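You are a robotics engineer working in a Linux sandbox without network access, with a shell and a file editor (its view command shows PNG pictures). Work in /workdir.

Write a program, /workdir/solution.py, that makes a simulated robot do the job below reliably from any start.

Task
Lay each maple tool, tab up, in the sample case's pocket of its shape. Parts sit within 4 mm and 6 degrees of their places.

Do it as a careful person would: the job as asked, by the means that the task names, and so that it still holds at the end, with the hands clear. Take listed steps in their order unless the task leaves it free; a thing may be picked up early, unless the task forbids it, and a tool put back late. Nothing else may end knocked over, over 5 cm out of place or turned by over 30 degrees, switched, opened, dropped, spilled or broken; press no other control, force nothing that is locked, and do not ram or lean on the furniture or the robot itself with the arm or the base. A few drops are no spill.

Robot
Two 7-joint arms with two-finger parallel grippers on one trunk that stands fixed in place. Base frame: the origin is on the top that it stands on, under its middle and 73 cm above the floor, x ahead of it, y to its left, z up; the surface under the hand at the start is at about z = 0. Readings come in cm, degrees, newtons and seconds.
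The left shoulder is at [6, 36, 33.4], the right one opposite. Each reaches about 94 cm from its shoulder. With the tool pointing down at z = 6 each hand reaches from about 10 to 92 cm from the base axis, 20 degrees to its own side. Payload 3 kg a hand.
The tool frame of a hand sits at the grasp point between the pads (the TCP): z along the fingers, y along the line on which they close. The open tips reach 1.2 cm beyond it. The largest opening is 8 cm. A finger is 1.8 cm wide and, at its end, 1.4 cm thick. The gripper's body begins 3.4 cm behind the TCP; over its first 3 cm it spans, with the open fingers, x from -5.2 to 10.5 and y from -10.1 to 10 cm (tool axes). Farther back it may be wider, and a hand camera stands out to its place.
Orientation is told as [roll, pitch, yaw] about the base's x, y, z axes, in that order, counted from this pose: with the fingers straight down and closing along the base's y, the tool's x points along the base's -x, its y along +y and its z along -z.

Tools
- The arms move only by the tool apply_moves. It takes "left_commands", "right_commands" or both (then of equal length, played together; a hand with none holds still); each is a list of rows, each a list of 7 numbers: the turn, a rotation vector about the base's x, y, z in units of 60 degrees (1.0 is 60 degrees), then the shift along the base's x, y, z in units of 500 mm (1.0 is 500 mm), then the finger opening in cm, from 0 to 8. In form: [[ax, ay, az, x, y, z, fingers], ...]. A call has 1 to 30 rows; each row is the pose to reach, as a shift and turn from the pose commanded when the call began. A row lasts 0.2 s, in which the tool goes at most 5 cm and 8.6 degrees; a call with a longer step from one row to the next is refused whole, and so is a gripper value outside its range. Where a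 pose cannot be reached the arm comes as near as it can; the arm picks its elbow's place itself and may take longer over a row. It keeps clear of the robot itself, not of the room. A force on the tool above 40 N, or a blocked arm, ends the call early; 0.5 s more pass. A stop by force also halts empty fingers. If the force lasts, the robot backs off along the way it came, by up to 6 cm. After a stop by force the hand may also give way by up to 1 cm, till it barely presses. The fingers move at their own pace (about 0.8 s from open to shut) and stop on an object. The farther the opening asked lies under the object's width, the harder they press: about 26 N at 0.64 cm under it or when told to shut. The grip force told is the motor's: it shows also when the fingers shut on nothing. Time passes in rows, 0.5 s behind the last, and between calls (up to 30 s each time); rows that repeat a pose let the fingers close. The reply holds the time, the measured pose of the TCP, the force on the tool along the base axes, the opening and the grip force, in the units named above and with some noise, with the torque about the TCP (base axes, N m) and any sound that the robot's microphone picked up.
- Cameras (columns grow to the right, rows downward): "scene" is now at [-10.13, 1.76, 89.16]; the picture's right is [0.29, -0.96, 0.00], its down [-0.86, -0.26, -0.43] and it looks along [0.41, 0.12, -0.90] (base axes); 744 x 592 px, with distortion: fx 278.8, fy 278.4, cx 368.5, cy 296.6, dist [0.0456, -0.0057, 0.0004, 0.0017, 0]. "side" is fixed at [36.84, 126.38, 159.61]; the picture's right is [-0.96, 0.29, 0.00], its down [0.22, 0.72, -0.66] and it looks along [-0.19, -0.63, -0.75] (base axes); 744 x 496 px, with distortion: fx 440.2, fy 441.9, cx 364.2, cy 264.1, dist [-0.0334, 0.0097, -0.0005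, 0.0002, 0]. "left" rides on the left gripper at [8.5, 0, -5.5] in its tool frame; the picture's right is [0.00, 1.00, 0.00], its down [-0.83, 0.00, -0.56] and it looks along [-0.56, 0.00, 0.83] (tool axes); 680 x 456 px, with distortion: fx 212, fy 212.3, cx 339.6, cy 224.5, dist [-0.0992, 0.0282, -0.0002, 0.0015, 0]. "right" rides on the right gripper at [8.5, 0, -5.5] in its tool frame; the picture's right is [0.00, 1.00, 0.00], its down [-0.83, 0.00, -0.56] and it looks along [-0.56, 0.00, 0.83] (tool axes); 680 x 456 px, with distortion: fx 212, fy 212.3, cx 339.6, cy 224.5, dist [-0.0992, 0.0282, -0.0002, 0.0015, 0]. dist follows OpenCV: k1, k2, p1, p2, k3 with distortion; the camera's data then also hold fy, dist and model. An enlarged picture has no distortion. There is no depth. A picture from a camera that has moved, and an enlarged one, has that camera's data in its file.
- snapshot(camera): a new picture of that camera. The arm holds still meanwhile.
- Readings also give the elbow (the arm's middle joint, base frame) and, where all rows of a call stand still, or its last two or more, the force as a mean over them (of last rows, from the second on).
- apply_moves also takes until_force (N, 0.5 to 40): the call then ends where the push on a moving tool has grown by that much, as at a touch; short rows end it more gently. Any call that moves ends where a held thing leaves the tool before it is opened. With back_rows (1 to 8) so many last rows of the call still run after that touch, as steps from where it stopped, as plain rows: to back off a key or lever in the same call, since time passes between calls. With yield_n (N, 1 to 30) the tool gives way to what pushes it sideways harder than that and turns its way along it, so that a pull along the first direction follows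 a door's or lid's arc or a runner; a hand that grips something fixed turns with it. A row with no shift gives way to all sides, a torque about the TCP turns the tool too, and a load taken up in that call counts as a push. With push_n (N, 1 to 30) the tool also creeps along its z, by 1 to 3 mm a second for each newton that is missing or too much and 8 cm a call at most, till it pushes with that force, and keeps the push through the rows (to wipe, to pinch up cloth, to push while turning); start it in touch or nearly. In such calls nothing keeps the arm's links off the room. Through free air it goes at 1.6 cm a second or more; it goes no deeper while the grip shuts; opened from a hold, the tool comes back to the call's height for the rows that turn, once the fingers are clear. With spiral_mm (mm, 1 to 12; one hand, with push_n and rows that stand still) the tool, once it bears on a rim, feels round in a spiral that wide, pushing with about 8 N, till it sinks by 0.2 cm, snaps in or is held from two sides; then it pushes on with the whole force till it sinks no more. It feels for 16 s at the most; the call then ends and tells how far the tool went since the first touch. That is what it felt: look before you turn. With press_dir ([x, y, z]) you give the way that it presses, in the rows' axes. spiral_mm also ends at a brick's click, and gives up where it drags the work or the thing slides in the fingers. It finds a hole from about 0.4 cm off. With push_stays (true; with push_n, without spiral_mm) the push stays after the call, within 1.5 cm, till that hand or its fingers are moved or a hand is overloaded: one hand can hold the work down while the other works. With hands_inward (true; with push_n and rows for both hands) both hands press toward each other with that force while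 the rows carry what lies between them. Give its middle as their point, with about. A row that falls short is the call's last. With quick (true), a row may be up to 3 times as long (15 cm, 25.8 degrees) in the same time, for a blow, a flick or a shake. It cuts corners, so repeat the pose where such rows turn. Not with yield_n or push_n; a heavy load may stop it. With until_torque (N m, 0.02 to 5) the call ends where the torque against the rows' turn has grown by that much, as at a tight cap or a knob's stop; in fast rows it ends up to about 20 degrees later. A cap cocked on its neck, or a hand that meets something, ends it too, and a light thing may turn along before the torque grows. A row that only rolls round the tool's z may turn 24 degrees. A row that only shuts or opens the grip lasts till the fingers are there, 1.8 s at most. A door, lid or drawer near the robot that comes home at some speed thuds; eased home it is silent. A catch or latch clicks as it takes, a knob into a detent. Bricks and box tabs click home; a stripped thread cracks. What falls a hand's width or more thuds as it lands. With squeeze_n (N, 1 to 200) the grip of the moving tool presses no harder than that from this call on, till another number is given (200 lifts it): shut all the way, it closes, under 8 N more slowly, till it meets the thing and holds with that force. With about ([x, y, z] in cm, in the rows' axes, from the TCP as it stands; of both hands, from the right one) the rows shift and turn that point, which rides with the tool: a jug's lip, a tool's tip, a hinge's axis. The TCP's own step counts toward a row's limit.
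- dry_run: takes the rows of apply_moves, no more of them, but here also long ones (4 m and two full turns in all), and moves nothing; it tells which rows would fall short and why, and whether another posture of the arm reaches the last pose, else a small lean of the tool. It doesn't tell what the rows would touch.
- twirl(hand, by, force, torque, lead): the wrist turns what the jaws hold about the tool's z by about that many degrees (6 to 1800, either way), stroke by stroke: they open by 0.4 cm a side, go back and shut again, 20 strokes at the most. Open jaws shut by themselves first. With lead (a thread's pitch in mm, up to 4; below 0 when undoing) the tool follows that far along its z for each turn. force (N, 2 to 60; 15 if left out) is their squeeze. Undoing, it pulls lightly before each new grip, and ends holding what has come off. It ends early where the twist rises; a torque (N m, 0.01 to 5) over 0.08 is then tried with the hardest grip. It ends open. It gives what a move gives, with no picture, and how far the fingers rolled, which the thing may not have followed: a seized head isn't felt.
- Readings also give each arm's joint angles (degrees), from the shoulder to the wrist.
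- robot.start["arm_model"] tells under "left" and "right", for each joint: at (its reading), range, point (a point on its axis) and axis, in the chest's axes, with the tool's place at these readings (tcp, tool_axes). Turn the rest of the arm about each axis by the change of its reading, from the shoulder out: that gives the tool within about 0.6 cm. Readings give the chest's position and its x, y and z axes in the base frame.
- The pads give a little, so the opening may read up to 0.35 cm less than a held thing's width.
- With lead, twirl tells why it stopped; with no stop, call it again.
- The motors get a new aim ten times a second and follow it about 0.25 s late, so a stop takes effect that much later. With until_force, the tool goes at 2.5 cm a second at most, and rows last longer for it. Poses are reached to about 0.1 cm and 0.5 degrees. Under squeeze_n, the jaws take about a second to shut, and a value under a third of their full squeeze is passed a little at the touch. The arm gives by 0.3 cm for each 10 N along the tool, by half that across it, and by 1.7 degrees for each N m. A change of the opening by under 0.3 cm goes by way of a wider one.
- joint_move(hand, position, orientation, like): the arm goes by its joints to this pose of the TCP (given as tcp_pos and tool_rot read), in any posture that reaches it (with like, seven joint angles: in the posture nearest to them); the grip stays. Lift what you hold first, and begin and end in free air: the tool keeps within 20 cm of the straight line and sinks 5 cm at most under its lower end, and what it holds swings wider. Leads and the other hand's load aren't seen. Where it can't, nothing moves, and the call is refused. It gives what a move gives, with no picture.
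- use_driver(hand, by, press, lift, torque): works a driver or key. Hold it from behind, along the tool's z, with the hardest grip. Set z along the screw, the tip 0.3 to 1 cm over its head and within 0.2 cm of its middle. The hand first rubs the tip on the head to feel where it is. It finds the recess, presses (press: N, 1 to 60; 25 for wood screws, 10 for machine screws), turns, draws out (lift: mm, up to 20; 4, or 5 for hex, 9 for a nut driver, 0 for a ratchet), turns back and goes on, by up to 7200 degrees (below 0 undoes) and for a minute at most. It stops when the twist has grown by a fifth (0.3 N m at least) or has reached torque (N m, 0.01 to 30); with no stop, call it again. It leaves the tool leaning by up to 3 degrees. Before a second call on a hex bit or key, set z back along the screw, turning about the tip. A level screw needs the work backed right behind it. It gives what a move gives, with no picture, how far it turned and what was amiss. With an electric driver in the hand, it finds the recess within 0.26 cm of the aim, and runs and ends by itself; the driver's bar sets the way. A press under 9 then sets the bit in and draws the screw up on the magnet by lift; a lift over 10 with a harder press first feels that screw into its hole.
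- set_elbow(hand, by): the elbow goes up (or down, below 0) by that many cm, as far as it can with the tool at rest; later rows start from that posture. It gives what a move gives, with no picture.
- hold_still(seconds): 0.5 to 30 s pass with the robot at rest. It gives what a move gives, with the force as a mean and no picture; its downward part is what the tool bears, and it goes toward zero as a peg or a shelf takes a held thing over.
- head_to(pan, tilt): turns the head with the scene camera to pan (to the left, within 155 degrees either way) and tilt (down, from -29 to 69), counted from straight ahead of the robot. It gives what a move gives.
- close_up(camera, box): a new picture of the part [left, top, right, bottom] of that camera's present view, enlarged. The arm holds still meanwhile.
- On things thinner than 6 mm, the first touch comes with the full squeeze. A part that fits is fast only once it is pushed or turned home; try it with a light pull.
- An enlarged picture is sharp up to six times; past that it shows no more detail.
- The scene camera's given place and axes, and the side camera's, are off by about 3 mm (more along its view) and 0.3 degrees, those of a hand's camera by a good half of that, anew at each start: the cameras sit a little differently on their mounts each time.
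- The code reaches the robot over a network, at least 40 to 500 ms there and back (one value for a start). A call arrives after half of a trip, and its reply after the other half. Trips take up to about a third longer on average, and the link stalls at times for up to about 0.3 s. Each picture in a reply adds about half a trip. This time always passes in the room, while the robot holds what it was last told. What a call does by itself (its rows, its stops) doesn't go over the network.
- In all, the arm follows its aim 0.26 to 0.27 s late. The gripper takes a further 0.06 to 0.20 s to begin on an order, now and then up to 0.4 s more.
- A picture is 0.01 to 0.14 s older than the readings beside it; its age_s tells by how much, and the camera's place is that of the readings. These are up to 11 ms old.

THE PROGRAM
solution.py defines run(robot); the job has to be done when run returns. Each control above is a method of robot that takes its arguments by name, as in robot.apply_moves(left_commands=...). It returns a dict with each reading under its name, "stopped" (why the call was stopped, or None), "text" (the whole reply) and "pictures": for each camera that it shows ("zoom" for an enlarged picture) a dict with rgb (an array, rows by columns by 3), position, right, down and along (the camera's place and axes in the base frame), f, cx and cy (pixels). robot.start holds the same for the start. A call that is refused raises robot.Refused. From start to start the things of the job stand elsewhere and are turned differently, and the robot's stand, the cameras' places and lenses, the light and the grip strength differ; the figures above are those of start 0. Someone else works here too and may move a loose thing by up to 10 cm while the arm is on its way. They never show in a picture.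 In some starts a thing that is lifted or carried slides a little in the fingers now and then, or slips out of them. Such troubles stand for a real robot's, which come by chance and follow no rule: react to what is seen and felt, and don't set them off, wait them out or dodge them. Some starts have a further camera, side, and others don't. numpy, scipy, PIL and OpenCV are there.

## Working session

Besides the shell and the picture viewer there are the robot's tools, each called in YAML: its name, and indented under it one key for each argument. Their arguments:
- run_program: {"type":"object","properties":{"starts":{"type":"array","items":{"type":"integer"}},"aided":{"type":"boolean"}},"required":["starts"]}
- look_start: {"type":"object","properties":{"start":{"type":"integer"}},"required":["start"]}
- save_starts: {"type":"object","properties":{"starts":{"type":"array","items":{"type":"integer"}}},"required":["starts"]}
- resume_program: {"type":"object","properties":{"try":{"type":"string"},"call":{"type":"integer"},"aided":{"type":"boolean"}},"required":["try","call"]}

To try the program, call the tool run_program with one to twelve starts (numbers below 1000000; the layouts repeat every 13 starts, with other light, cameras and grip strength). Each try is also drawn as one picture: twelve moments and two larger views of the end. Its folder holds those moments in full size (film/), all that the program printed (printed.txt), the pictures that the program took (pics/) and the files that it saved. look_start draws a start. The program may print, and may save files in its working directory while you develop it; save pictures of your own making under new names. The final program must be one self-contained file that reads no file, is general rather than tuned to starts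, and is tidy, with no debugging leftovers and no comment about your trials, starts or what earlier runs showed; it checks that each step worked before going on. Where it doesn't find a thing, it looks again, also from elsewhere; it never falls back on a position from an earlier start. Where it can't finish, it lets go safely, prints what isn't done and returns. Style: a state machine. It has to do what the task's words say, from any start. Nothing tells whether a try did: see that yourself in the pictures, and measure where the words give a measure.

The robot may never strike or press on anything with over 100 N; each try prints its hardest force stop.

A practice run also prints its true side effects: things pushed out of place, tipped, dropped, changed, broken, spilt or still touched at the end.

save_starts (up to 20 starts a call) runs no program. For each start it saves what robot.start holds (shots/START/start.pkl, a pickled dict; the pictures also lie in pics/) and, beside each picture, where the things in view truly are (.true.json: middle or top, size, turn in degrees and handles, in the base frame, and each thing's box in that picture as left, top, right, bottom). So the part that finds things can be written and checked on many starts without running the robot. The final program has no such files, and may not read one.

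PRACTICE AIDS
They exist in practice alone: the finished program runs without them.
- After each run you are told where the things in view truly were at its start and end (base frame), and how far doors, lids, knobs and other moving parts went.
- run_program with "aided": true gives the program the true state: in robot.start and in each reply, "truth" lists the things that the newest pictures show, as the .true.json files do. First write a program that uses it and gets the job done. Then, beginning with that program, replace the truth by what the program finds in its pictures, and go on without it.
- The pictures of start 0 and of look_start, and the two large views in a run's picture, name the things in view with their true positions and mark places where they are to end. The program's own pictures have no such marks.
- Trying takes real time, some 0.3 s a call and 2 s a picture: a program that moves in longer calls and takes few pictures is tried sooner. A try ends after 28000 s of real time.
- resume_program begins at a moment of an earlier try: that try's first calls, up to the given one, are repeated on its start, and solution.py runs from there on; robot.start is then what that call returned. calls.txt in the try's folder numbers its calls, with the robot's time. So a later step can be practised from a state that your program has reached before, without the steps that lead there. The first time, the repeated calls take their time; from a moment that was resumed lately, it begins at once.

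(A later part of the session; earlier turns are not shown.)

```bash
cd /workdir/src; cat 60_job.py | tail -n +151
```

```text
    def survey(self):
        """Look over the table from the head."""
        scene = self.scene
        self.park(*HANDS)
        view = self.robot.snapshot("scene", [])
        case, _, agreement = fit_rim([self.observer.case_close_up(view, scene.case)], POCKET_RIMS, scene.case)
        if agreement < CASE_AGREEMENT:
            print("The sample case is not where it was.")
            self.setbacks += 1
            return self.find_case if self.setbacks < MOST_SETBACKS else self.report
        if apart(case, scene.case)[0] > 0.25:
            scene.put_case(case)
        self.observer.locate_leaflet(view)
        self.observer.look("scene")
        return self.choose

    def search(self):
        """Look with a hand where a missing tool may be."""
        scene = self.scene
        spots = scene.spots()
        weights = scene.curiosity * np.all([box.distance(spots) > 0.2 for box in scene.boxes()], 0)
        hand = self.visit(HANDS, spots[weights > 0], (18, 38), (0, 50), weights=weights[weights > 0])
        if hand is None:
            scene.curiosity[:] = 1
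            return self.survey
        self.observer.look(hand)
        return self.choose

    def examine(self):
        """Look from several sides at wood that could not be made out."""
        observer, point, views = self.observer, self.scene.puzzles.pop(), []
        points = block(point + 2 * UP, (3, 3, 1))
        for count in range(1, 6):
            hand = self.visit(HANDS, points, (14, 28), (10, 55), views)
            if hand is None:
                break
            views.append(observer.spot_close_up(hand, self.robot.lens(hand), point))
            patch = observer.patch_near(views[-1], point, 6)
            if patch is None and count == 1:
                break
            if patch is not None and count > 1 and observer.identify_flat(views, patch):
                break
            if count > 2 and observer.identify_stray(views, point):
                break
        return self.choose

    # ---- states: moving a tool

    def choose(self):
        """Find what is missing, then take the next tool for which there is a way."""
        scene, self.transfer = self.scene, None
        if self.setbacks >= MOST_SETBACKS:
            return self.retire
        if scene.missing and self.looks < MOST_LOOKS:
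            self.looks += 1
            return self.examine if scene.puzzles else self.search
        for shape in SHAPES:
            if shape in scene.tools and shape not in scene.seated and self.attempts[shape] < MOST_ATTEMPTS:
                self.transfer = self.planner(shape).plan()
                if self.transfer:
                    self.attempts[shape] += 1
                    return self.approach
        return self.inspect

    def approach(self):
        """Bring the open hand over the tool, and look where exactly the tool is."""
        scene, transfer = self.scene, self.transfer
        hand, shape, expected = transfer.hand, transfer.shape, scene.tools[transfer.shape]
        self.robot.set_jaws(hand, transfer.grasp.opening)
        self.travel(hand, transfer.posture)
        match = fit_shape([self.observer.tool_close_up(hand, shape, expected)], shape, expected)
        distance, angle = apart(match.pose, expected)
        if not match.good(seen=0.2, agreement=0.65 if slant(expected) < 1 else 0.45) or distance > 1.2:
            print(f"The {shape.name} is not where it was.")
            self.lose(shape, expected[:3, 3])
            self.observer.look(hand)
            return self.choose
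        scene.note(shape, match.pose)
        return self.grasp if distance < 0.6 and angle < 6 else self.choose

    def grasp(self):
        robot, scene, transfer = self.robot, self.scene, self.transfer
        hand, shape, grasp = transfer.hand, transfer.shape, transfer.grasp
        standoff, entry = scene.tools[shape] @ [grasp.standoff, grasp.entry]
        onward = [] if transfer.path is None else [*transfer.path[1::2], transfer.target @ grasp.pose]
        robot.rehearse(hand, [standoff, entry, standoff, *onward])
        robot.move(hand, between(standoff, entry, 5)[1:2])
        robot.glide(hand, [entry], stride=0.5, until_force=BUMP)
        if apart(robot.tcp(hand), entry)[0] > 0.45 or not self.take_hold(entry):
            self.held = None
            robot.set_jaws(hand, grasp.opening)
            self.lose(shape, entry[:3, 3])
            robot.move(hand, [standoff], stride=1.2)
            raise Setback(f"the fingers did not get hold of the {shape.name}")
        del scene.tools[shape]
        robot.move(hand, [standoff], stride=1.2)
        if apart(inverse(self.held), grasp.pose)[1] < 8:
            return self.carry
        transfer.grasp = replace(grasp, pose=inverse(self.held), width=robot.width(hand))
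        return self.take_back

    def carry(self):
        """Take the tool over its target: level if that can be, else by the joints."""
        robot, transfer = self.robot, self.transfer
        hand, space = transfer.hand, robot.space(transfer.hand, self.scene.boxes())
        for _ in range(12):
            joints, path = robot.joints(hand), transfer.path
            if path is None or space.room_along(joints, path, transfer.load).min() < -0.4:
                if not any(transfer.find_path(space, joints, room, robot.rng) for room in sorted(HEADROOMS[:2] * 3)):
                    break
            robot.move(hand, transfer.path[:18])
            transfer.path = transfer.path[18:]
            if not len(transfer.path):
                return self.seat if transfer.to_pocket else self.set_down
        self.travel(hand, transfer.ends[0], transfer.load)
        return self.seat if transfer.to_pocket else self.set_down

    def seat(self):
        """Lower the tool into its pocket; where it meets the foam instead, line it up anew."""
        robot, hand, seat = self.robot, self.transfer.hand, self.transfer.target
        self.measure_held(least_slide=0.27)
        robot.glide(hand, [raised(seat, POCKET_DEPTH + 0.8) @ inverse(self.held)], stride=0.7, until_force=TOUCH)
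        for retry, offset in enumerate(((0, 0), (0, 0), (0.15, 0), (-0.15, 0), (0, 0.15), (0, -0.15))):
            if not (self.gripping() and self.measure_held(least_slide=0 if retry else 0.27)):
                raise Setback(f"the {self.transfer.shape.name} does not sit in the fingers as it should")
            goal = seat @ shift(*offset)
            robot.settle(hand, raised(goal, POCKET_DEPTH + 0.5) @ inverse(self.held), self.held[:3, 3])
            height = self.lower(goal)
            if POCKET_FLOOR + 0.3 < height < FOAM_TOP - 0.3:
                height = self.lower(goal, PRESS)
            if height < POCKET_FLOOR + 0.45:
                return self.release
            robot.move(hand, [raised(goal, POCKET_DEPTH + 0.7) @ inverse(self.held)])
        raise Setback(f"the {self.transfer.shape.name} does not go into its pocket")

    def set_down(self):
        self.lower(self.transfer.target)
        return self.release

    def release(self):
        """Let go, rise, and look how the tool lies."""
        robot, scene, transfer = self.robot, self.scene, self.transfer
        hand, shape, target, self.held = transfer.hand, transfer.shape, transfer.target, None
        robot.set_jaws(hand, transfer.grasp.width + RELEASE_PLAY)
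        target = scene.tools[shape] = target if transfer.to_pocket else shape.resting(target)
        robot.move(hand, [raised(robot.tcp(hand), hover_height(target))], stride=1.2)
        view = self.observer.tool_close_up(hand, shape, target)
        if transfer.to_pocket:
            if self.observer.confirm_seated([view], shape):
                print(f"The {shape.name} is in its pocket.")
                return self.choose
        else:
            match = fit_shape([view], shape, target)
            if match.good(seen=0.2):
                scene.note(shape, match.pose)
                return self.survey if self.failed[shape] else self.choose
        self.lose(shape, target[:3, 3])
        scene.puzzles.append(target[:3, 3])
        return self.choose

    # ---- states: after a setback

    def recover(self):
        if self.transfer is None:
            return self.retire if self.setbacks >= MOST_SETBACKS else self.survey if self.calibrated else self.clear_view
        self.failed[self.transfer.shape].append(self.transfer)
        return self.take_back if self.gripping() and self.transfer.to_pocket else self.let_go

    def take_back(self):
        """Return the tool to the table, to take it anew from there."""
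        transfer = self.transfer = replace(self.transfer, target=np.eye(4))
        robot, hand = self.robot, transfer.hand
        pose = robot.tcp(hand) @ self.held
        if self.scene.over_case(pose[:3, 3]):
            robot.move(hand, [raised(robot.tcp(hand), max(CARRY_HEIGHT - pose[2, 3], 0))], stride=1.2)
        back = self.planner(transfer.shape).way_back(transfer, robot.joints(hand))
        self.transfer = back or transfer
        return self.carry if back else self.let_go

    def let_go(self):
        """Put down what the hand may still hold right where it is, free the hand and look round."""
        robot, hand, shape = self.robot, self.transfer.hand, self.transfer.shape
        if self.gripping():
            pose = robot.tcp(hand) @ self.held
            robot.glide(hand, [raised(robot.tcp(hand), -pose[2, 3] - 0.4)], stride=0.4, until_force=TOUCH)
        if robot.jaws[hand] == 0:
            robot.set_jaws(hand, self.transfer.grasp.width + PICK_PLAY)
            self.lose(shape, robot.tcp(hand)[:3, 3])
        self.transfer = self.held = None
        rise = [robot.tcp(hand), raised(robot.tcp(hand), STANDOFF)]
        room = robot.space(hand, self.scene.boxes()).room_along(robot.joints(hand), rise, hand_spheres(robot.jaws[hand]))
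        if room[1] > min(room[0], 0):
            robot.glide(hand, rise[1:], stride=1.2, until_force=BUMP)
        self.observer.look(hand)
        return self.survey

    # ---- states: ending

    def inspect(self):
        """See that every tool still lies in its pocket, and go back for any that does not."""
        scene, observer = self.scene, self.observer
        self.park(*HANDS)
        self.inspections += 1
        self.failed = {shape: [] for shape in SHAPES}
        view = observer.case_close_up(self.robot.snapshot("scene", []), scene.case)
        for shape in [shape for shape in SHAPES if shape in scene.seated]:
            if not observer.confirm_seated([view], shape):
                scene.puzzles.append(scene.tools[shape][:3, 3])
                self.lose(shape, scene.puzzles[-1])
        done = len(scene.seated) == len(SHAPES)
        return self.report if done or self.inspections > 3 else self.choose

    def retire(self):
        self.park(*HANDS)
        return self.report

    def report(self):
        left = [shape.name for shape in SHAPES if shape not in self.scene.seated]
        print(f"Not in the case: {', '.join(left)}." if left else "All tools are in their pockets.")


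def run(robot):
    Job(robot).run()
```

```bash
cd /workdir/src; cat 50_plan.py
```

```text
# ---------------------------------------------------------------- planning grasps and carries

STANDOFF = 4.0
CARRY_HEIGHT = POCKET_FLOOR + TAB_TOP + 1.6
HEADROOMS = (8, 30, None)  # how far a level carry may rise; None stands for a carry by the joints
UPRIGHT, GAIN = 15.0, 10.0  # the tilt that counts as none, and the least that a step of righting must take off
PICK_PLAY, RELEASE_PLAY = 1.8, 0.9


@dataclass(eq=False)
class Grasp:
    """How a tool is taken, in its own frame. The hand comes from `standoff` to `entry` with its jaws at `opening`;
    once they have shut to `width`, it is at `pose`. That differs from `entry` if they draw the tool into line."""
    pose: np.ndarray
    width: float
    cost: float
    entry: np.ndarray
    standoff: np.ndarray
    opening: float


def tab_sites(shape, slides=(0,)):
    """Places to grip the tab, across or from end to end: x, y, the hand's turn, the width, the height underneath."""
    (x, y, _), (length, thickness, _) = shape.tab, shape.tab_size
    return ([(x + slide * (length / 2 - 0.6), y, spin, thickness, BODY_HEIGHT) for slide in slides for spin in (0, 180)]
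            + [(x, y, spin, length, BODY_HEIGHT) for spin in (90, 270)])


def body_sites(shape):
    """Places to grip the body, given like those of the tab."""
    sites = []
    for spin in (0, 90, 180, 270):
        axes = turn(z=spin)[:2, :2]
        along, across = (along_outline(shape.outline, 0.1)[0] @ axes).T
        for middle in np.linspace(along.min() + 0.6, along.max() - 0.6, round(np.ptp(along) / 0.6)):
            strip = np.abs(along - middle) < 0.9
            low, high = across[strip].min(), across[strip].max()
            near, far = along[strip & (across < low + 0.12)], along[strip & (across > high - 0.12)]
            if high - low < 5.5 and min(near.max(), far.max()) - max(near.min(), far.min()) > 0.5:
                sites.append((*axes @ [middle, (low + high) / 2], spin, high - low, 0))
    return sites


def hand_poses(sites, lean, slack, skew=0, offset=0, roll=0):
    """Poses of a hand that leans about its closing line, with its tips `slack` higher than they could be."""
    x, y, spin, _, floor = np.transpose(sites)
    angle = np.radians(lean)
    height = floor + 0.25 + slack + 1.25 * np.cos(angle) + 0.85 * np.abs(np.sin(angle))
    return (shift(x, y, height) @ turn(z=spin + skew) @ FINGERS_DOWN @ shift(-(0.45 + slack) * np.sin(angle), offset)
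            @ turn(x=roll) @ turn(y=lean))


def plain_grasps(shape):
    """Grasps of the tab that leave the tool as it lies."""
    options = []
    for site, lean, slack in itertools.product(tab_sites(shape), (0, 10, -10, 20, -20, 30, -30, 40, 50), (0, 0.7)):
        pose, width = hand_poses(site, lean, slack), site[3]
        cost = abs(lean) / 12 + 2.5 * slack + 3 * (width > TAB_THICKNESS)
        options.append(Grasp(pose, width, cost, pose, raised(pose, STANDOFF), width + PICK_PLAY))
    return options


def pinches(shape, rng, count):
    """Frames drawn at random midway between two parallel faces of the tool, with y across these, and the widths.

    A third each are on the tab, between the sides of the body, and between the top and the underside."""
    x, y, spin, across, _ = rng.choice(tab_sites(shape), count).T
    slides = rng.uniform(-0.5, 0.5, (2, count)) * [shape.tab_size[:2].prod() / across - 0.5, np.full(count, 1.5)]
    tab = shift(x, y, shape.tab[2] + slides[1]) @ turn(z=spin) @ shift(slides[0])
    x, y, spin, wide, _ = rng.choice(body_sites(shape), count).T
    sides = shift(x, y, rng.uniform(0.25, BODY_HEIGHT - 0.25, count)) @ turn(z=spin)
    points = rng.choice(shape.plan, count)
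    thick = np.where((np.abs(points - shape.tab[:2]) < shape.tab_size[:2] / 2).all(1), TAB_TOP, BODY_HEIGHT)
    faces = shift(*points.T, thick / 2) @ turn(x=rng.choice([-90, 90], count))
    return np.concatenate([tab, sides, faces]), np.r_[across, wide, thick]


def stray_grasps(shape, pose, space, rng):
    """Grasps of a tool that lies in any way: the best one found for each way to turn the hand."""
    frames, width = pinches(shape, rng, 12000)
    lean, side, depth, steepness = rng.uniform([0, -0.6, -0.4, 0], [360, 0.6, 0.8, 1], (len(width), 4)).T
    skew, frames, up = rng.choice([0, 0, 0, 12, -12, 25, -25], len(width)), frames @ turn(y=lean), pose[2, :3]
    axes, opening = frames @ turn(x=skew), np.minimum(width + PICK_PLAY + np.abs(skew) / 25, 8)
    way = unit((steepness[:, None] * (up @ axes[:, :3, :3] + UP) - UP) * [1, 0, 1])
    rising, (_, closing, fingers) = (way * (up @ axes[:, :3, :3])).sum(1), (up @ axes[:, :3, :3]).T
    rows, radii = np.flatnonzero((rising > 0.4) & (fingers < -0.15) & (np.abs(closing) < 0.75)), hand_spheres(0)[:, 3]

    def measured(poses, jaws, gaps, part=np.s_[:]):
        return np.concatenate([gaps(place(poses[some], hand_spheres(jaws[some])[:, part, :3]), radii[part])
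                               for some in np.array_split(rows, len(rows) // 200 + 1)])

    offset = np.c_[side, 0 * side, -depth]
    room = measured(pose @ axes @ shift(*offset.T), opening, space.room_clearance, np.s_[-2 * len(FINGER_SPHERES):])
    offset[rows] += way[rows] * (np.maximum(0.22 - room, 0) / rising[rows])[:, None]
    held, entry = frames @ shift(*offset.T), axes @ shift(*offset.T)
    rows = rows[(np.abs(offset[rows]) < [0.75, 1, 1]).all(1)]
    rows = rows[measured(pose @ entry, opening, space.spheres_clearance) > 0.2]
    for poses, jaws in ((held, width + 0.6), (entry, opening), (entry @ shift(*1.3 * way.T), opening)):
        rows = rows[measured(poses, jaws, lambda *hand: least_gaps(*hand, shape.skin, 1.0)) > 0.1]
    cost = (5 + 4 * fingers + np.abs(skew) / 5 + 3 * (offset ** 2).sum(1)
            + np.linalg.norm(frames[:, :3, 3] - shape.balance, axis=1) / 2)
    rows = rows[np.argsort(cost[rows])]
    kinds = np.c_[np.round(closing[rows] * 3), np.round(held[rows, :3, 1]), lean[rows] // 10]
    return [Grasp(held[i], width[i], cost[i], entry[i], entry[i] @ shift(*STANDOFF * way[i]), opening[i])
            for i in rows[np.sort(np.unique(kinds, axis=0, return_index=True)[1])]]


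def set_downs(shape, pose, grasps):
    """Ways to set a tool down no more tilted than it is, the best first: its pose, the pose that it topples into,
    and the grasps with which the hand stays off the table and out of its way as it topples."""
    axis, found = unit(np.cross(pose[2, :3], UP) + [1e-3, 0, 0]), []
    as_it_is = [min(slant(pose), 155)] if slant(pose) > UPRIGHT else []
    for tilt in [tilt for tilt in (0, 15, 30, 45, 60, 90) if tilt < max(slant(pose) - 15, 1)] + as_it_is:
        target = shape.grounded(turn(*tilt * axis))
        rest = shape.resting(target)
        gentle = tilt in as_it_is or abs(slant(rest) - tilt) < 20
        fit = [grasp for grasp in grasps if (gentle or abs((target @ grasp.pose)[2, 1]) < 0.2)
               and np.subtract(*placed_spheres(target @ grasp.pose, hand_spheres(grasp.width + RELEASE_PLAY)).T[2:]).min() > 0]
        found += [(target, rest, fit)] if fit else []
    return sorted(found, key=lambda way: (round(slant(way[1]) / GAIN), abs(slant(way[1]) - slant(way[0]))))


def in_pocket(target):
    return slant(target) < 1 and target[2, 3] > 1


def hover_height(target):
    """How far over its place a tool is brought before it is lowered."""
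    return CARRY_HEIGHT - target[2, 3] if in_pocket(target) else STANDOFF


def strain(joints):
    """How awkward postures are."""
    spare = np.minimum(joints - JOINT_LOW, JOINT_HIGH - joints)
    twisted = np.abs(joints[..., 2]) / 60 + np.abs(joints[..., 4]) / 120
    return np.maximum(20 - spare, 0).sum(-1) / 12 + twisted + np.maximum(joints[..., 3] - 163, 0) / 2


def can_lower(space, joints, uppers, poses, hand):
    """Which postures, with the hand at the upper poses, can take it straight on to the poses."""
    trails, good = space.arm.follow(joints, [poses + (uppers - poses) * share for share in (0.6, 0.25, 0)])
    if good.any():
        good[good] = space.clearance(trails[good][:, [0, 1, 3]].reshape(-1, 7), hand).reshape(-1, 3).min(1) > 0
    return good


def reach_options(space, grasps, uppers, poses, play, rng=None):
    """For the hand and each grasp: postures at its upper pose from which the hand can go on to its pose.

    With `rng`, contorted postures are tried."""
    found, widths = {}, np.array([grasp.width for grasp in grasps]).round(1)
    for width in np.unique(widths):
        spheres, free = hand_spheres(width + play), np.flatnonzero(widths == width)
        free = free[np.minimum(*(space.hand_clearance(ends[free], spheres) for ends in (uppers, poses))) > 0]
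        joints, owners = space.arm.postures(uppers[free], rng)
        good = can_lower(space, joints, uppers[free[owners]], poses[free[owners]], spheres)
        for index in np.argsort(strain(joints)):
            if good[index]:
                known = found.setdefault((space.arm.hand, grasps[free[owners[index]]]), [])
                if all(np.abs(joints[index] - posture).max() > 20 for posture in known):
                    known.append(joints[index])
    return found


def merged(reaches):
    return {key: postures for reach in reaches for key, postures in reach.items()}


def level_paths(start, end, headroom, rng, count=120, steps=36):
    """Hand paths, the cheapest first, along which the load turns about the vertical only, apart from any tilt
    that it has to lose. Each rises to the carrying height and passes one further point."""
    spin = Rotation.from_matrix(end[:3, :3] @ start[:3, :3].T)
    yaw = (np.degrees(2 * np.arctan2(*spin.as_quat()[2:])) + 180) % 360 - 180
    tilt = (Rotation.from_rotvec(-yaw * UP, degrees=True) * spin).as_rotvec()
    first, last = start[:3, 3], end[:3, 3]
    paths, costs = [], []
    for index in range(count):
        wide = 0.0 if index < 2 else rng.uniform(0.2, 1)
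        level = max(first[2], last[2]) + wide * rng.choice([0, headroom, headroom]) * rng.random()
        sweep = yaw - 360 * np.sign(yaw) * (index % 2)
        lifted = np.r_[first[:2] + wide * rng.normal(size=2) * rng.choice([0, 10]), level]
        middle = np.r_[(first[:2] + last[:2]) / 2 + wide * rng.normal(size=2) * 16, level]
        keys = np.c_[[first, lifted, middle, np.r_[last[:2], level], last],
                     [0, 0, 0.5 + wide * rng.uniform(-0.5, 0.5), 1, 1]]
        legs = np.linalg.norm(np.diff(keys, axis=0) * [1, 1, 1, sweep / 3], axis=1) + 1e-6
        marks = np.linspace(0, legs.sum(), steps + 1)[1:]
        samples = np.transpose([np.interp(marks, np.r_[0, legs.cumsum()], column) for column in keys.T])
        turned = Rotation.from_rotvec(samples[:, 3:] * sweep * UP, degrees=True) * Rotation.from_rotvec(
            samples[:, 3:] * tilt)
        poses = np.tile(np.eye(4), (steps, 1, 1))
        poses[:, :3, :3], poses[:, :3, 3] = turned.as_matrix() @ start[:3, :3], samples[:, :3]
        paths.append(poses)
        costs.append(legs.sum() + 2 * level)
    return np.array(paths)[np.argsort(costs)]


def level_carry(space, joints, end, put, headroom, loaded, hand, rng):
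    """A free, level path from this posture to `end`, from where the hand can be lowered to `put`; or None."""
    start = space.arm.tcp(joints)
    paths = level_paths(start, end, headroom, rng)
    away = np.linalg.norm(paths[:, :, None, :3, 3] - [start[:3, 3], end[:3, 3]], axis=-1).min(-1)
    needed = np.clip(0.15 * (away - 2), 0, 0.8)
    for chunk in np.array_split(np.arange(len(paths)), [6, 50]):
        trails, good = space.arm.follow(np.tile(joints, (len(chunk), 1)), paths[chunk].swapaxes(0, 1))
        good[good] = can_lower(space, trails[good, -1], end, put, hand)
        for index, trail in zip(chunk[good], trails[good]):
            if all((space.clearance(trail[1:][part], loaded) > needed[index][part]).all()
                   for part in (np.s_[2::6], np.s_[:])):
                return paths[index]
    return None


class TightSpot:
    """Breeds a grasp for a tool that lies where the hand barely fits.

    The genes are the site, the lean, the skew, the sideways offset, the roll, the slack, and the way and length of
    the approach. A row of stock holds them, and then the arm's joint angles at the standoff."""

    LOW, HIGH = np.array([0, -40, -55, -1, -1, 0, -0.5, 2]), np.array([1, 75, 55, 1, 1, 1, 1, STANDOFF])
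    ROOM_ENOUGH, ROOM_NEEDED, HOPELESS = 0.9, -0.35, -1.2  # beyond the usual margins

    def __init__(self, space, shape, pose, rng):
        self.space, self.pose, self.rng, self.shape = space, pose, rng, shape
        tab, body = tab_sites(shape, (-1, -0.5, 0, 0.5, 1)), body_sites(shape)
        self.sites = np.array(sorted(tab * (len(body) // len(tab) + 1) + body, key=lambda site: (site[4], site[2], site)))

    def grasps(self, genes):
        """One Grasp whose fields are stacks, with a row for each row of genes."""
        choice, lean, skew, offset, roll, slack, way, length = genes.T[:8]
        sites = self.sites[(choice * 0.9999 * len(self.sites)).astype(int)]
        width, on_tab = sites[:, 3], sites[:, 4] > 0
        span = (width + 1.8 * np.abs(np.sin(np.radians(skew)))) / np.cos(np.radians(skew)) + 1.3
        offset = offset * np.maximum(8 - span, 0) / np.where(width > TAB_THICKNESS, 2, 10)
        opening, slack = np.minimum(span + 2 * np.abs(offset), 8), slack * np.where(on_tab, 0.9, 0.65)
        roll = roll * np.degrees(np.arcsin(slack / (opening / 2 + 1)))
        entry = hand_poses(sites, lean, slack, skew, offset, roll)
        standoff = entry @ turn(y=-way * lean) @ shift(z=-length) @ turn(y=way * lean)
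        cost = (np.abs(lean) / 12 + np.abs(skew) / 6 + np.abs(offset) + np.abs(roll) / 3 + 2.5 * slack
                + 3 * (width > TAB_THICKNESS) + 10 * (span > 8) + STANDOFF - length)
        return Grasp(hand_poses(sites, lean, slack), width, cost, entry, standoff, opening)

    def hand_room(self, grasps):
        """Clearance of the hand from the tool and its surroundings, and of the tool once it is drawn into line."""
        hand, radii = hand_spheres(grasps.opening), radii_of(hand_spheres(0))
        halfway = (grasps.entry * 3 + grasps.standoff) / 4
        own = np.minimum(*(least_gaps(place(poses, hand[..., :3]), radii, self.shape.skin)
                           for poses in (grasps.entry, halfway)))
        drawn = place(self.pose @ grasps.entry @ inverse(grasps.pose), self.shape.spheres[:, :3])
        drawn[..., 2] = np.maximum(drawn[..., 2], self.pose[2, 3] + 1.5)
        room = self.space.room_clearance(drawn, np.full(drawn.shape[1], 0.1))
        hand[:, -2 * len(FINGER_SPHERES):, 2] -= 0.4
        return np.min([4 * own, 4 * room, *(self.space.hand_clearance(self.pose @ poses, hand)
                                                 for poses in (grasps.entry, grasps.standoff))], 0)

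    def judge(self, stock):
        """The clearance on the way in and the merit for rows of stock, whose joint angles are put right."""
        grasps, arm, joints = self.grasps(stock), self.space.arm, stock[:, 8:]
        joints[:], met = arm.solve(joints, self.pose @ grasps.standoff, 12, spare=4.0)
        trails, good = arm.follow(joints, [self.pose @ grasps.entry])
        hand = hand_spheres(grasps.opening)
        hand[:, -2 * len(FINGER_SPHERES):, 2] -= 0.4
        room = np.min([self.hand_room(grasps), *(self.space.clearance(trails[:, end], hand) for end in (0, 1))], 0)
        room = np.where(met & good, room, -50)
        return room, np.minimum(room, self.ROOM_ENOUGH) + 3 * np.minimum(room, 0) - 0.04 * (grasps.cost + strain(joints))

    def founders(self):
        """Rows of stock drawn at random from where the hand alone fits best."""
        genes = self.rng.uniform(self.LOW, self.HIGH, (6000, 8))
        room = np.concatenate([self.hand_room(self.grasps(part)) for part in np.array_split(genes, 12)])
        genes = genes[np.argsort(-np.minimum(room, 0) - 0.5 * self.rng.random(len(room)))[:250]]
        joints, owners = self.space.arm.postures(self.pose @ self.grasps(genes).standoff, self.rng)
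        return np.c_[genes[owners], joints]

    def ranked(self, flocks):
        """The flocks sorted by merit, within and among them; one that is much like a better one falls back."""
        merit = self.judge(flocks.reshape(-1, 15))[1].reshape(len(flocks), -1)
        flocks = np.take_along_axis(flocks, np.argsort(-merit)[..., None], 1)[np.argsort(-merit.max(1))]
        traits = np.c_[self.grasps(flocks[:, 0]).entry[:, :3, :3].reshape(-1, 9) / 0.5, flocks[:, 0, 8:] / 120]
        betters = np.tril(np.abs(traits[:, None] - traits).max(-1) < 1, -1).sum(1)
        return flocks[np.argsort(betters, kind="stable")]

    def breed(self):
        """The best row of stock, if any, after ever fewer and larger flocks have evolved apart."""
        rng, flocks = self.rng, self.founders()[:, None]
        if not len(flocks):
            return flocks[:, 0]
        flocks, spread = self.ranked(flocks), np.r_[(self.HIGH - self.LOW) / 10, np.full(7, 10)]
        for count in np.repeat([40, 20, 10, 5, 3], 12):
            elite, size = flocks[:count, :max(60 // count, 3)], 240 // count
            a, b, c = (np.take_along_axis(elite, rng.integers(elite.shape[1], size=(len(elite), size, 1)), 1)
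                       for _ in range(3))
            vigour = rng.random((len(elite), size, 1))
            young = a + (0.3 + vigour) * (b - c) + vigour ** 2 * count / 40 * spread * rng.normal(size=a.shape)
            young[..., :8] = np.clip(young[..., :8], self.LOW, self.HIGH)
            young[:, 0] = elite[:, 0]
            flocks = self.ranked(young)
        return flocks[0, :1]

    def picks(self):
        """The roomiest grasp that can be bred, with the posture at its standoff; nothing if it is too tight."""
        room, best = -np.inf, None
        for _ in range(5):
            for row in self.breed():
                room, best = max((room, best), (self.judge(row[None])[0][0], row), key=lambda pair: pair[0])
            if not self.HOPELESS < room < 0:
                break
        if room < self.ROOM_NEEDED:
            return {}
        grasp = Grasp(*(values[0] for values in vars(self.grasps(best[None])).values()))
        return {(self.space.arm.hand, grasp): [best[8:]]}


@dataclass
class Transfer:
    """How a tool gets to a target. `posture` has the hand at the grasp's standoff, each of `ends` has it over the
    target, and `path` is a level way between them if there is one."""
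    hand: str
    shape: Shape
    grasp: Grasp
    posture: np.ndarray
    target: np.ndarray
    ends: list
    path: np.ndarray = None

    @property
    def to_pocket(self):
        return in_pocket(self.target)

    @property
    def load(self):
        return np.vstack([hand_spheres(self.grasp.width), placed_spheres(inverse(self.grasp.pose), self.shape.spheres)])

    def find_path(self, space, joints, headroom, rng):
        """Look for a level way from this posture. Tells whether there is one."""
        put = self.target @ self.grasp.pose
        self.path = level_carry(space, joints, raised(put, hover_height(self.target)), put, headroom, self.load,
                                hand_spheres(self.grasp.width + RELEASE_PLAY), rng)
        return self.path is not None


def grasps_among(reaches):
    return list({grasp: None for _, grasp in reaches})


class Planner:
    """Finds out how one tool gets into its pocket, unlike the transfers that have `failed`."""

    def __init__(self, scene, shape, failed, rng):
        self.scene, self.shape, self.failed, self.rng = scene, shape, failed, rng
        self.spaces = {hand: Space(hand, scene.boxes(without=shape)) for hand in HANDS}
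        self.plain = plain_grasps(shape)
        self.seats = [(seat, self.puts(self.plain, seat)) for seat in scene.seats(shape)]

    def picks(self, grasps, pose, hands=HANDS, rng=None):
        ends = pose @ np.reshape([(grasp.standoff, grasp.entry) for grasp in grasps], (-1, 2, 4, 4)).swapaxes(0, 1)
        return merged(reach_options(self.spaces[hand], grasps, *ends, PICK_PLAY, rng) for hand in hands)

    def stray_picks(self, pose, rng=None):
        return merged(self.picks(stray_grasps(self.shape, pose, self.spaces[hand], self.rng), pose, [hand], rng)
                      for hand in HANDS)

    def puts(self, grasps, target):
        poses = target @ np.reshape([grasp.pose for grasp in grasps], (-1, 4, 4))
        uppers = raised(poses, hover_height(target))
        return merged(reach_options(space, grasps, uppers, poses, RELEASE_PLAY) for space in self.spaces.values())

    def failures_like(self, option):
        return sum(np.exp(-(apart(option.grasp.pose, failed.grasp.pose)[1] / 25) ** 2) for failed in self.failed
                   if (failed.hand, failed.to_pocket) == (option.hand, option.to_pocket))

    def cost(self, option):
        return option.grasp.cost + strain(option.posture) + strain(option.ends[0]) + 4 * self.failures_like(option)

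    def transfer(self, picks, targets, headroom, patience=8):
        """The cheapest transfer that has a hand and a grasp in common at both ends, and a way between them."""
        options = [Transfer(hand, self.shape, grasp, posture, target, puts[hand, grasp])
                   for target, puts in targets for (hand, grasp), postures in picks.items() if (hand, grasp) in puts
                   for posture in postures[:2]]
        options = sorted((option for option in options if self.failures_like(option) < 1.5), key=self.cost)
        for option in options[:patience if headroom else 2]:
            space = self.spaces[option.hand]
            if (option.find_path(space, option.posture, headroom, self.rng) if headroom
                    else space.route(option.posture, option.ends[0], option.load, self.rng)):
                return option
        return None

    def open_spots(self, near, roomy, count=24):
        """Poses on the table, drawn at random, at which the tool would lie well clear of everything."""
        scene, rng = self.scene, self.rng
        spots = place(scene.case, rng.uniform([*TABLE_LOW + 12, 0], [TABLE_HIGH[0] - 12, 12, 0], (400, 3)))
        room = np.min([box.distance(spots + UP) for box in scene.boxes(without=self.shape)], 0) - self.shape.radius
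        reach = np.min([np.linalg.norm(spots - arm.base[:3, 3], axis=1) for arm in ARMS.values()], 0)
        merit = np.minimum(room, 10 if roomy else 5) - np.maximum(26 - reach, 0) - np.maximum(18 - np.linalg.norm(spots, axis=1), 0)
        merit -= np.linalg.norm(spots - near[:3, 3], axis=1) / 25
        order = np.argsort(-merit + rng.uniform(0, 3, len(spots)))
        return [shift(*spots[index, :2]) @ turn(z=rng.uniform(0, 360)) for index in order[room[order] > 1.5][:count]]

    def leads_on(self, pose):
        """Whether the tool, lying so on the table, could go on to its pocket, or at least be righted further."""
        if slant(pose) < UPRIGHT:
            onward = grasps_among(reach for _, puts in self.seats for reach in puts)
            return self.transfer(self.picks(onward, pose), self.seats, HEADROOMS[0], patience=3) is not None
        return any(slant(rest) < slant(pose) - GAIN
                   for _, rest, _ in set_downs(self.shape, pose, grasps_among(self.stray_picks(pose))))

    def to_table(self, picks, pose, headroom, most_tilt):
        """A transfer that leaves the tool on the table, at most this much tilted, where it can go on from."""
        for target, rest, grasps in set_downs(self.shape, pose, grasps_among(picks)):
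            for spot in self.open_spots(pose, slant(rest) > UPRIGHT) if slant(rest) < most_tilt else ():
                first = self.transfer(picks, [(spot @ target, self.puts(grasps, spot @ target))], headroom, patience=3)
                if first and self.leads_on(spot @ rest):
                    return first
        return None

    def ways_from(self, picks, pose):
        """Attempts at a transfer with one of these picks: low and level rather than high, to the pocket rather than
        to the table, and upright rather than only less tilted."""
        for headroom in HEADROOMS if picks else ():
            if slant(pose) < UPRIGHT:
                seats = [(seat, self.puts(grasps_among(picks), seat)) for seat, _ in self.seats]
                yield self.transfer(picks, seats, headroom)
            yield self.to_table(picks, pose, headroom, max(slant(pose) - GAIN, UPRIGHT))
        for headroom in HEADROOMS if picks and slant(pose) > UPRIGHT else ():
            yield self.to_table(picks, pose, headroom, np.inf)

    def ways(self):
        """Attempts at a transfer, with ever more awkward grasps."""
        pose = self.scene.tools[self.shape]
        if slant(pose) < UPRIGHT:
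            yield from self.ways_from(self.picks(self.plain, pose), pose)
        for rng in (None, self.rng, self.rng) if slant(pose) > 1 or pose[2, 3] > 1 else ():
            yield from self.ways_from(self.stray_picks(pose, rng), pose)
        if slant(pose) < UPRIGHT:
            spots = [TightSpot(space, self.shape, pose, self.rng) for space in self.spaces.values()]
            yield from self.ways_from(merged(spot.picks() for spot in spots), pose)

    def plan(self):
        """The next transfer of the tool, or None."""
        return next(filter(None, self.ways()), None)

    def way_back(self, transfer, joints):
        """A transfer that takes the tool from the hand, in this posture, to the table; or None."""
        picks = {(transfer.hand, transfer.grasp): [joints]}
        pose = ARMS[transfer.hand].tcp(joints) @ inverse(transfer.grasp.pose)
        return next(filter(None, (self.to_table(picks, pose, headroom, most_tilt)
                                  for most_tilt in (UPRIGHT, np.inf) for headroom in HEADROOMS)), None)
```

```bash
cd /workdir/src; cat 55_scene.py 58_observer.py; cd ../dev; cat devrun.py spy.py sum.py
```

```text
# ---------------------------------------------------------------- what is known of the table

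class Scene:
    """The case, the leaflet, the tools that have been found, and the places that are worth a look."""

    def __init__(self):
        self.case = self.leaflet = None
        self.tools, self.seated, self.puzzles = {}, set(), []
        (left, front), (right, back) = TABLE_LOW + 1, TABLE_HIGH
        self.cells = np.mgrid[left:right:2, front:back:2, 0:1].reshape(3, -1).T
        self.cells[(np.abs(self.cells[:, :2]) < CASE_HALF).all(1), 2] = FOAM_TOP
        self.curiosity = np.ones(len(self.cells))

    @property
    def missing(self):
        return [shape for shape in SHAPES if shape not in self.tools]

    def put_case(self, case):
        for shape in self.seated:
            self.tools[shape] = case @ inverse(self.case) @ self.tools[shape]
        self.case = case

    def seats(self, shape):
        return [self.case @ seat for seat in shape.seats]

    def furniture(self):
        wall = Box(self.case, [-300, TABLE_HIGH[1], 0], [300, TABLE_HIGH[1] + 30, 200])
        return case_boxes(self.case) + [wall] + (leaflet_boxes(self.leaflet) if self.leaflet is not None else [])

    def boxes(self, without=None, margin=0.1):
        return self.furniture() + [box for shape, pose in self.tools.items() if shape is not without
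                                   for box in shape.boxes(pose, margin)]

    def litter(self, ceiling):
        """Boxes over the table and the foam, where a tool may lie unknown, but no higher than the ceiling."""
        return [Box(self.case, [*TABLE_LOW, -5], [*TABLE_HIGH, min(TAB_TOP, ceiling)]),
                Box(self.case, [*-CASE_HALF, -5], [*CASE_HALF, min(FOAM_TOP + TAB_TOP + 1.5, ceiling)])]

    def over_case(self, points):
        return (np.abs(place(inverse(self.case), points)[..., :2]) < CASE_HALF - CASE_RIM).all(-1)

    def ground(self, view, pixels):
        """Where the rays through these pixels meet the foam or the table; not a number if they miss both."""
        foam, table = view.on_level(pixels, FOAM_TOP), view.on_level(pixels, 0)
        local = place(inverse(self.case), table)[:, :2]
        table[((local < TABLE_LOW - 3) | (local > TABLE_HIGH + 3)).any(1)] = np.nan
        return np.where(self.over_case(foam)[:, None], foam, table)

    def stray_wood(self, view):
        """Where the picture shows wood that no known tool accounts for."""
        known = np.zeros(view.wood.shape, np.uint8)
        for shape, pose in self.tools.items():
            if view.frames(place(pose, shape.edge_points), border=-20).any():
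                mask = draw_shape(shape, lambda points: view.project(place(pose, points)), view.size)
                margin = (0.3 if shape in self.seated else 0.7) * view.scale(pose[:3, 3]) + 1
                known |= cv2.distanceTransform(1 - mask, cv2.DIST_L2, 3) < margin
        return (view.wood > 0.6) & (known == 0)

    def patches(self, view):
        return wood_patches(view.among(self.furniture()), self.stray_wood(view), self.ground)

    def spots(self):
        return place(self.case, self.cells) + 0.5 * UP

    def note(self, shape, pose, seated=False):
        self.tools[shape] = pose
        (self.seated.add if seated else self.seated.discard)(shape)
        if not self.missing:
            self.curiosity[:], self.puzzles = 0, []

    def lose(self, shape, point):
        """Forget where a tool is; it is likely to be near this point."""
        self.tools.pop(shape, None)
        self.seated.discard(shape)
        distances = np.linalg.norm((self.spots() - point)[:, :2], axis=1)
        self.curiosity = np.maximum(self.curiosity, (distances < 18) + 2 * (distances < 9))


# ---------------------------------------------------------------- looking for things

def block(middle, half):
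    """The corners of a block."""
    return middle + np.array(list(itertools.product((-1, 1), repeat=3))) * half


def parallax(a, b, point):
    """The angle between the lines of sight from two cameras to a point."""
    return np.degrees(np.arccos(np.clip(unit(a[:3, 3] - point) @ unit(b[:3, 3] - point), -1, 1)))


class Observer:
    """Looks with the cameras and keeps the scene up to date."""

    def __init__(self, robot, scene):
        self.robot, self.scene = robot, scene

    def case_close_up(self, lens, case, boxes=()):
        return self.robot.close_up("scene", lens, place(case, block(FOAM_TOP * UP, (20, 15, 0))), boxes)

    def tool_close_up(self, hand, shape, pose):
        points = place(pose, shape.corners)
        frame = block((points.min(0) + points.max(0)) / 2, np.ptp(points, axis=0) / 2 + 0.4)
        return self.robot.close_up(hand, self.robot.lens(hand), frame, self.scene.boxes(without=shape))

    def spot_close_up(self, camera, lens, point):
        return self.robot.close_up(camera, lens, block(point + 1.5 * UP, (9, 9, 1.5)), self.scene.boxes(margin=0.2))

    def locate_case(self, view):
        """Look for the case in a view from the head. Tells whether it was found."""
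        guess = spot_case(view, self.scene.seated)
        case, _, agreement = fit_rim([self.case_close_up(view, guess)], POCKET_RIMS, guess)
        if agreement > CASE_AGREEMENT:
            self.scene.put_case(case)
        return agreement > CASE_AGREEMENT

    def locate_leaflet(self, view):
        guess = spot_leaflet(view, self.scene.case)
        frame = place(guess @ LEAFLET_BOARD, block(15 * UP, (25, 0, 19)))
        close = self.robot.close_up("scene", view, frame, case_boxes(self.scene.case))
        pose, _, agreement = fit_rim([close], LEAFLET_RIM, guess, ROUGH * [3, 3, 0.1, 1, 1, 3],
                                     reaches=(2.5, 1.5, 0.8, 0.4))
        if agreement > 0.3:
            self.scene.leaflet = pose

    def confirm_seated(self, views, shape):
        """Note the tool as seated if the views show it down in its pocket. Tells whether they do."""
        seat = self.scene.seats(shape)[0]
        match = fit_shape([view.among(self.scene.boxes(without=shape)) for view in views], shape.sunk(), seat)
        distance, angle = apart(match.pose, seat)
        seated = match.good(seen=0.25) and distance < 0.28 and angle < 4
        if seated:
            self.scene.note(shape, seat, seated=True)
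        return seated

    def patch_near(self, view, point, reach):
        return next((patch for patch in self.scene.patches(view)
                     if np.linalg.norm((patch - point)[:, :2], axis=1).min() < reach), None)

    def identify_flat(self, views, patch):
        """Note the tool that a patch of wood in the last view belongs to, if it lies flat on the table or in its
        pocket. Tells whether it does."""
        scene, middle = self.scene, patch.mean(0)
        if scene.over_case(middle):
            return any(self.confirm_seated(views, shape) for shape in scene.missing
                       if np.linalg.norm(scene.seats(shape)[0][:3, 3] - middle) < 8)
        matches = [fit_shape(views, shape, pose) for shape, pose in flat_poses(views[-1], patch, SHAPES, 6)]
        best = max(matches, key=lambda match: match.score, default=None)
        if best is None or not best.good(seen=0.55):
            return False
        scene.note(best.shape, best.pose)
        return True

    def identify_stray(self, views, point):
        """Note the missing tool that the views show near a point, however it lies. Tells whether there is one."""
        scene, carving = self.scene, Carving(point)
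        for view in views:
            carving.add(view, scene.stray_wood(view))
        matches = [fit_shape(views, shape, pose, FREE, WIDE_REACHES)
                   for shape in scene.missing for pose in carving.poses(shape, 8, self.robot.rng)]
        best = max(matches, key=lambda match: match.score, default=None)
        if best is None or not best.good(seen=0.3, agreement=0.72):
            return False
        pose = best.pose
        for level in (0, FOAM_TOP):
            if slant(pose) < 4 and abs(pose[2, 3] - level) < 0.3:
                pose = shift(*pose[:2, 3], level) @ turn(z=heading(pose))
        seats = [seat for seat in scene.seats(best.shape) if np.less(apart(pose, seat), (0.35, 4)).all()]
        scene.note(best.shape, seats[0] if seats else pose, seated=bool(seats))
        return True

    def look(self, camera):
        """Find the tools in this camera's sight that are not accounted for."""
        scene, tried = self.scene, []
        view = self.robot.snapshot(camera, [])
        while len(tried) < 3 * len(SHAPES):
            points = [patch.mean(0) for patch in scene.patches(view) if view.resolves(patch).any()]
            points = [point for point in points if all(np.linalg.norm(point - old) > 1.5 for old in tried)]
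            if not points:
                break
            tried.append(points[0])
            close = self.spot_close_up(camera, view, points[0])
            patch = self.patch_near(close, points[0], 3)
            if patch is not None and not self.identify_flat([close], patch) and scene.missing:
                scene.puzzles = [old for old in scene.puzzles if np.linalg.norm(old - points[0]) > 5] + points[:1]
        spots = scene.spots()
        scene.curiosity[view.among(scene.boxes(margin=0.7)).sees(spots) & view.resolves(spots)] = 0

    def viewpoint(self, hands, points, weights, distances, slants, earlier=()):
        """The hand and posture that show most of the weighted points, unlike the earlier views; or None."""
        robot, boxes, options = self.robot, self.scene.boxes(), []
        targets = points[robot.rng.choice(len(points), 100, p=weights / weights.sum())]
        for hand in hands:
            for joints, effort in zip(*viewpoints(robot, Space(hand, boxes), targets, distances, slants)):
                camera = robot.lens(hand, ARMS[hand].tcp(joints)).pose
                novelty = min([2, *(np.hypot(parallax(camera, view.pose, points.mean(0)) / 25,
                                             apart(camera, view.pose)[1] / 150) for view in earlier)]) ** 2
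                worth = weights[in_sight_from(robot, hand, joints, points, boxes)].sum() * novelty
                options.append((worth / (8 + effort), hand, joints))
        worth, hand, joints = max(options, key=lambda option: option[0], default=(0, None, None))
        return (hand, joints) if worth > 0 else None
"""dev wrapper round the real job: logs truth beside the estimates and keeps the views"""
import pickle,time,traceback,lib
from lib import *
from spy import Spy
np.set_printoptions(precision=2,suppress=True,linewidth=170)
def tpose(t): return shift(*t['centre'][:2],t['foot_top_z'][0] if t.get('tilt',0)<2 else t['centre'][2]-1.75)@turn(z=t['yaw'])
def err(a,b): d,r=difference(b,a);return np.r_[d,r]
def go(link,keep=True,setup=None):
    link=Spy(link);J=Job(link);R=J.robot;T=link.T;out=[]
    orig=R.view
    def view(camera,picture,boxes):
        v=orig(camera,picture,boxes);v.idx=len(out);v.call=link.n
        pic={k:x for k,x in picture.items() if k!='rgb'};pic['jpg']=cv2.imencode('.jpg',picture['rgb'],[cv2.IMWRITE_JPEG_QUALITY,97,cv2.IMWRITE_JPEG_SAMPLING_FACTOR,cv2.IMWRITE_JPEG_SAMPLING_FACTOR_444])[1] if keep else None
        out.append(dict(tag=J.tag,call=link.n,hand=camera,pic=pic,carrier=v.carrier,mount=v.mount,spheres=v.spheres,truth=dict(T),
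            held=J.held,shape=J.transfer and J.transfer.shape.name,case=J.scene.case,leaflet=J.scene.leaflet,tools={s.name:p for s,p in J.scene.tools.items()},fits=[]))
        return v
    R.view=view
    fs=lib.fit_shape
    def fit(views,shape,pose,spread=LYING,*a,**k):
        m=fs(views,shape,pose,spread,*a,**k);t=T.get('maple '+shape.name)
        out[views[-1].idx]['fits'].append((shape.name,pose,m.pose,m.agreement,m.seen))
        if J.tag not in('survey','search','look','examine') or m.good(.45):
            link.note('fit',shape.name,'view',views[-1].idx,'SINK' if spread is SINKING else 'FREE' if spread is FREE else '',f'ag {m.agreement:.2f} seen {m.seen:.2f} moved',err(m.pose,pose),*(('err',err(m.pose,tpose(t)),'tilt',t.get('tilt')) if t else ()))
        return m
    lib.fit_shape=fit
    fr=lib.fit_rim
    def rim(views,r,pose,*a,**k):
        p,m,g=fr(views,r,pose,*a,**k);link.note('rim',len(r),p[:3,3],round(heading(p),2),'mount',err(m,views[0].mount),round(g,2));return p,m,g
    lib.fit_rim=rim
    mv=R.move
    def move(hand,poses,*a,**k):
        q=ARMS[hand].follow(R.joints(hand),poses)[0][0,-1] if len(poses)>5 else None
        mv(hand,poses,*a,**k)
        if q is not None: link.note('drift',(R.joints(hand)-q).round(1),'elbow',np.linalg.norm(np.diff(ARMS[hand].frames([q,R.joints(hand)])[:,4,:3,3],axis=0)).round(1))
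    R.move=move
    def wrap(obj,name):
        f=getattr(obj,name)
        def g(*a,**k):
            old=J.tag;J.tag=name;t0=time.process_time();tr=J.transfer
            if name!='look': link.note('STATE',name,tr.shape.name if tr else '')
            try: r=f(*a,**k)
            except Setback as e: link.note('SETBACK',name,e);raise
            finally:
                if name=='look': J.tag=old
            if J.transfer is not tr and J.transfer:
                tr=J.transfer;link.note('PLAN',tr.shape.name,tr.hand,'w',round(tr.grasp.width,1),'gcost',round(tr.grasp.cost,1),'slant',round(180-slant(tr.grasp.pose)),'to',tr.target[:3,3],'tilt',round(slant(J.scene.tools.get(tr.shape,np.eye(4)))),'>',round(slant(tr.target)),'skew',round(apart(tr.grasp.pose,tr.grasp.entry)[1]),tr.posture.round(),'level' if tr.path is not None else 'JOINTS','cpu',round(time.process_time()-t0,1))
            if name=='look': link.note('missing',[s.name for s in J.scene.missing],'puzzles',[p.round(1) for p in J.scene.puzzles])
            return r
        g.__name__=name;setattr(obj,name,g)
    note=J.scene.note
    def noted(shape,pose,seated=False):
        t=T.get('maple '+shape.name);note(shape,pose,seated)
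        if t and (J.tag in('examine','look','release') and not seated or t.get('tilt',0)>2):
            link.note('NOTE',shape.name,'seated' if seated else '',pose[:3,3],'tilt',round(slant(pose)),'true tilt',t.get('tilt'),'dist',np.linalg.norm(place(pose,[0,0,1.75])-t['centre']).round(2))
    J.scene.note=noted
    J.tag=''
    for n in STATES:
        if hasattr(J,n): wrap(J,n)
    wrap(J.observer,'look')
    if setup: setup(J,link)
    try: J.run()
    except Exception: traceback.print_exc(file=link.f);link.f.flush();print(traceback.format_exc())
    link.note('cpu',time.process_time())
    pickle.dump(out,open('out.pkl','wb'))
STATES='clear_view find_case calibrate survey search choose approach grasp carry seat set_down release recover inspect retire report examine take_back let_go right drag'.split()
import pickle,numpy as np,time
class Spy:
    """dev wrapper: logs calls, keeps pictures and truth"""
    def __init__(s,link):
        s._l=link;s.Refused=link.Refused;s.start=link.start;s.f=open('log.txt','w');s.T={};s.n=0;s.pics=[];s.limit=900;s._u(link.start)
    def _u(s,r):
        for t in r.get('truth',[]): s.T[t['name']]=t
    def note(s,*a): print('   #',*a,file=s.f,flush=True)
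    def __getattr__(s,name):
        fn=getattr(s._l,name)
        def call(**k):
            h=k.get('hand') or k.get('camera') or ('left' if 'left_commands' in k else 'right')
            a={}
            for x,v in k.items():
                if x.endswith('commands'): a['rows']=len(v);a['last']=(np.array(v[-1])*[60,60,60,50,50,50,1]).round(2).tolist()
                elif x not in('hand','camera'): a[x]=np.round(v,1).tolist()
            try: r=fn(**k)
            except s.Refused as e:
                print('REFUSED',name,h,a,e,file=s.f,flush=True);raise
            if name=='dry_run': print('dry',h,a,r['text'][:300].replace('\n','|'),file=s.f,flush=True);return r
            s.n+=1;s._u(r)
            if s.n>s.limit: raise RuntimeError('dev call limit')
            o=[r.get(h+x) for x in('_tcp_pos','_tool_rot','_joint angles','_gripper_width','_force')] if h in('left','right') else []
            extra=[l for l in r['text'].split('\n') if l and not l.startswith(('left_','right_','t:','chest','head pan'))] if name not in('snapshot','close_up') else ''
            print(s.n,r.get('t'),name,h,a,'->',*o,r.get('stopped') or '',extra or '',file=s.f,flush=True)
            return r
        return call
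"""summary of runs: python sum.py RUN..."""
import sys,re,glob
for pat in sys.argv[1:]:
  for d in sorted(glob.glob(f'/workdir/runs/{pat}*')):
    print('==',d.split('/')[-1]);n=0;last=''
    for l in open(d+'/log.txt'):
        m=re.match(r'(\d+) ',l)
        if m: n=int(m.group(1))
        if re.search(r'PLAN|SETBACK|REFUSED|# cpu|Error|DROP|NOTE.*tilt [1-9]',l):
            l=re.sub(r' +',' ',l.strip()).replace('# ','').replace('; the commanded pose is now the measured one','')
            if 'REFUSED' in l: l='REFUSED '+re.sub(r".*'like': ",'',l)[:60]
            if 'PLAN' in l and re.search(r'4.6\d?\] tilt 0',l) and 'level' in l: l=' '.join(l.split(' to ')[:1])
            if l!=last: print(n,l[:170])
            last=l
```

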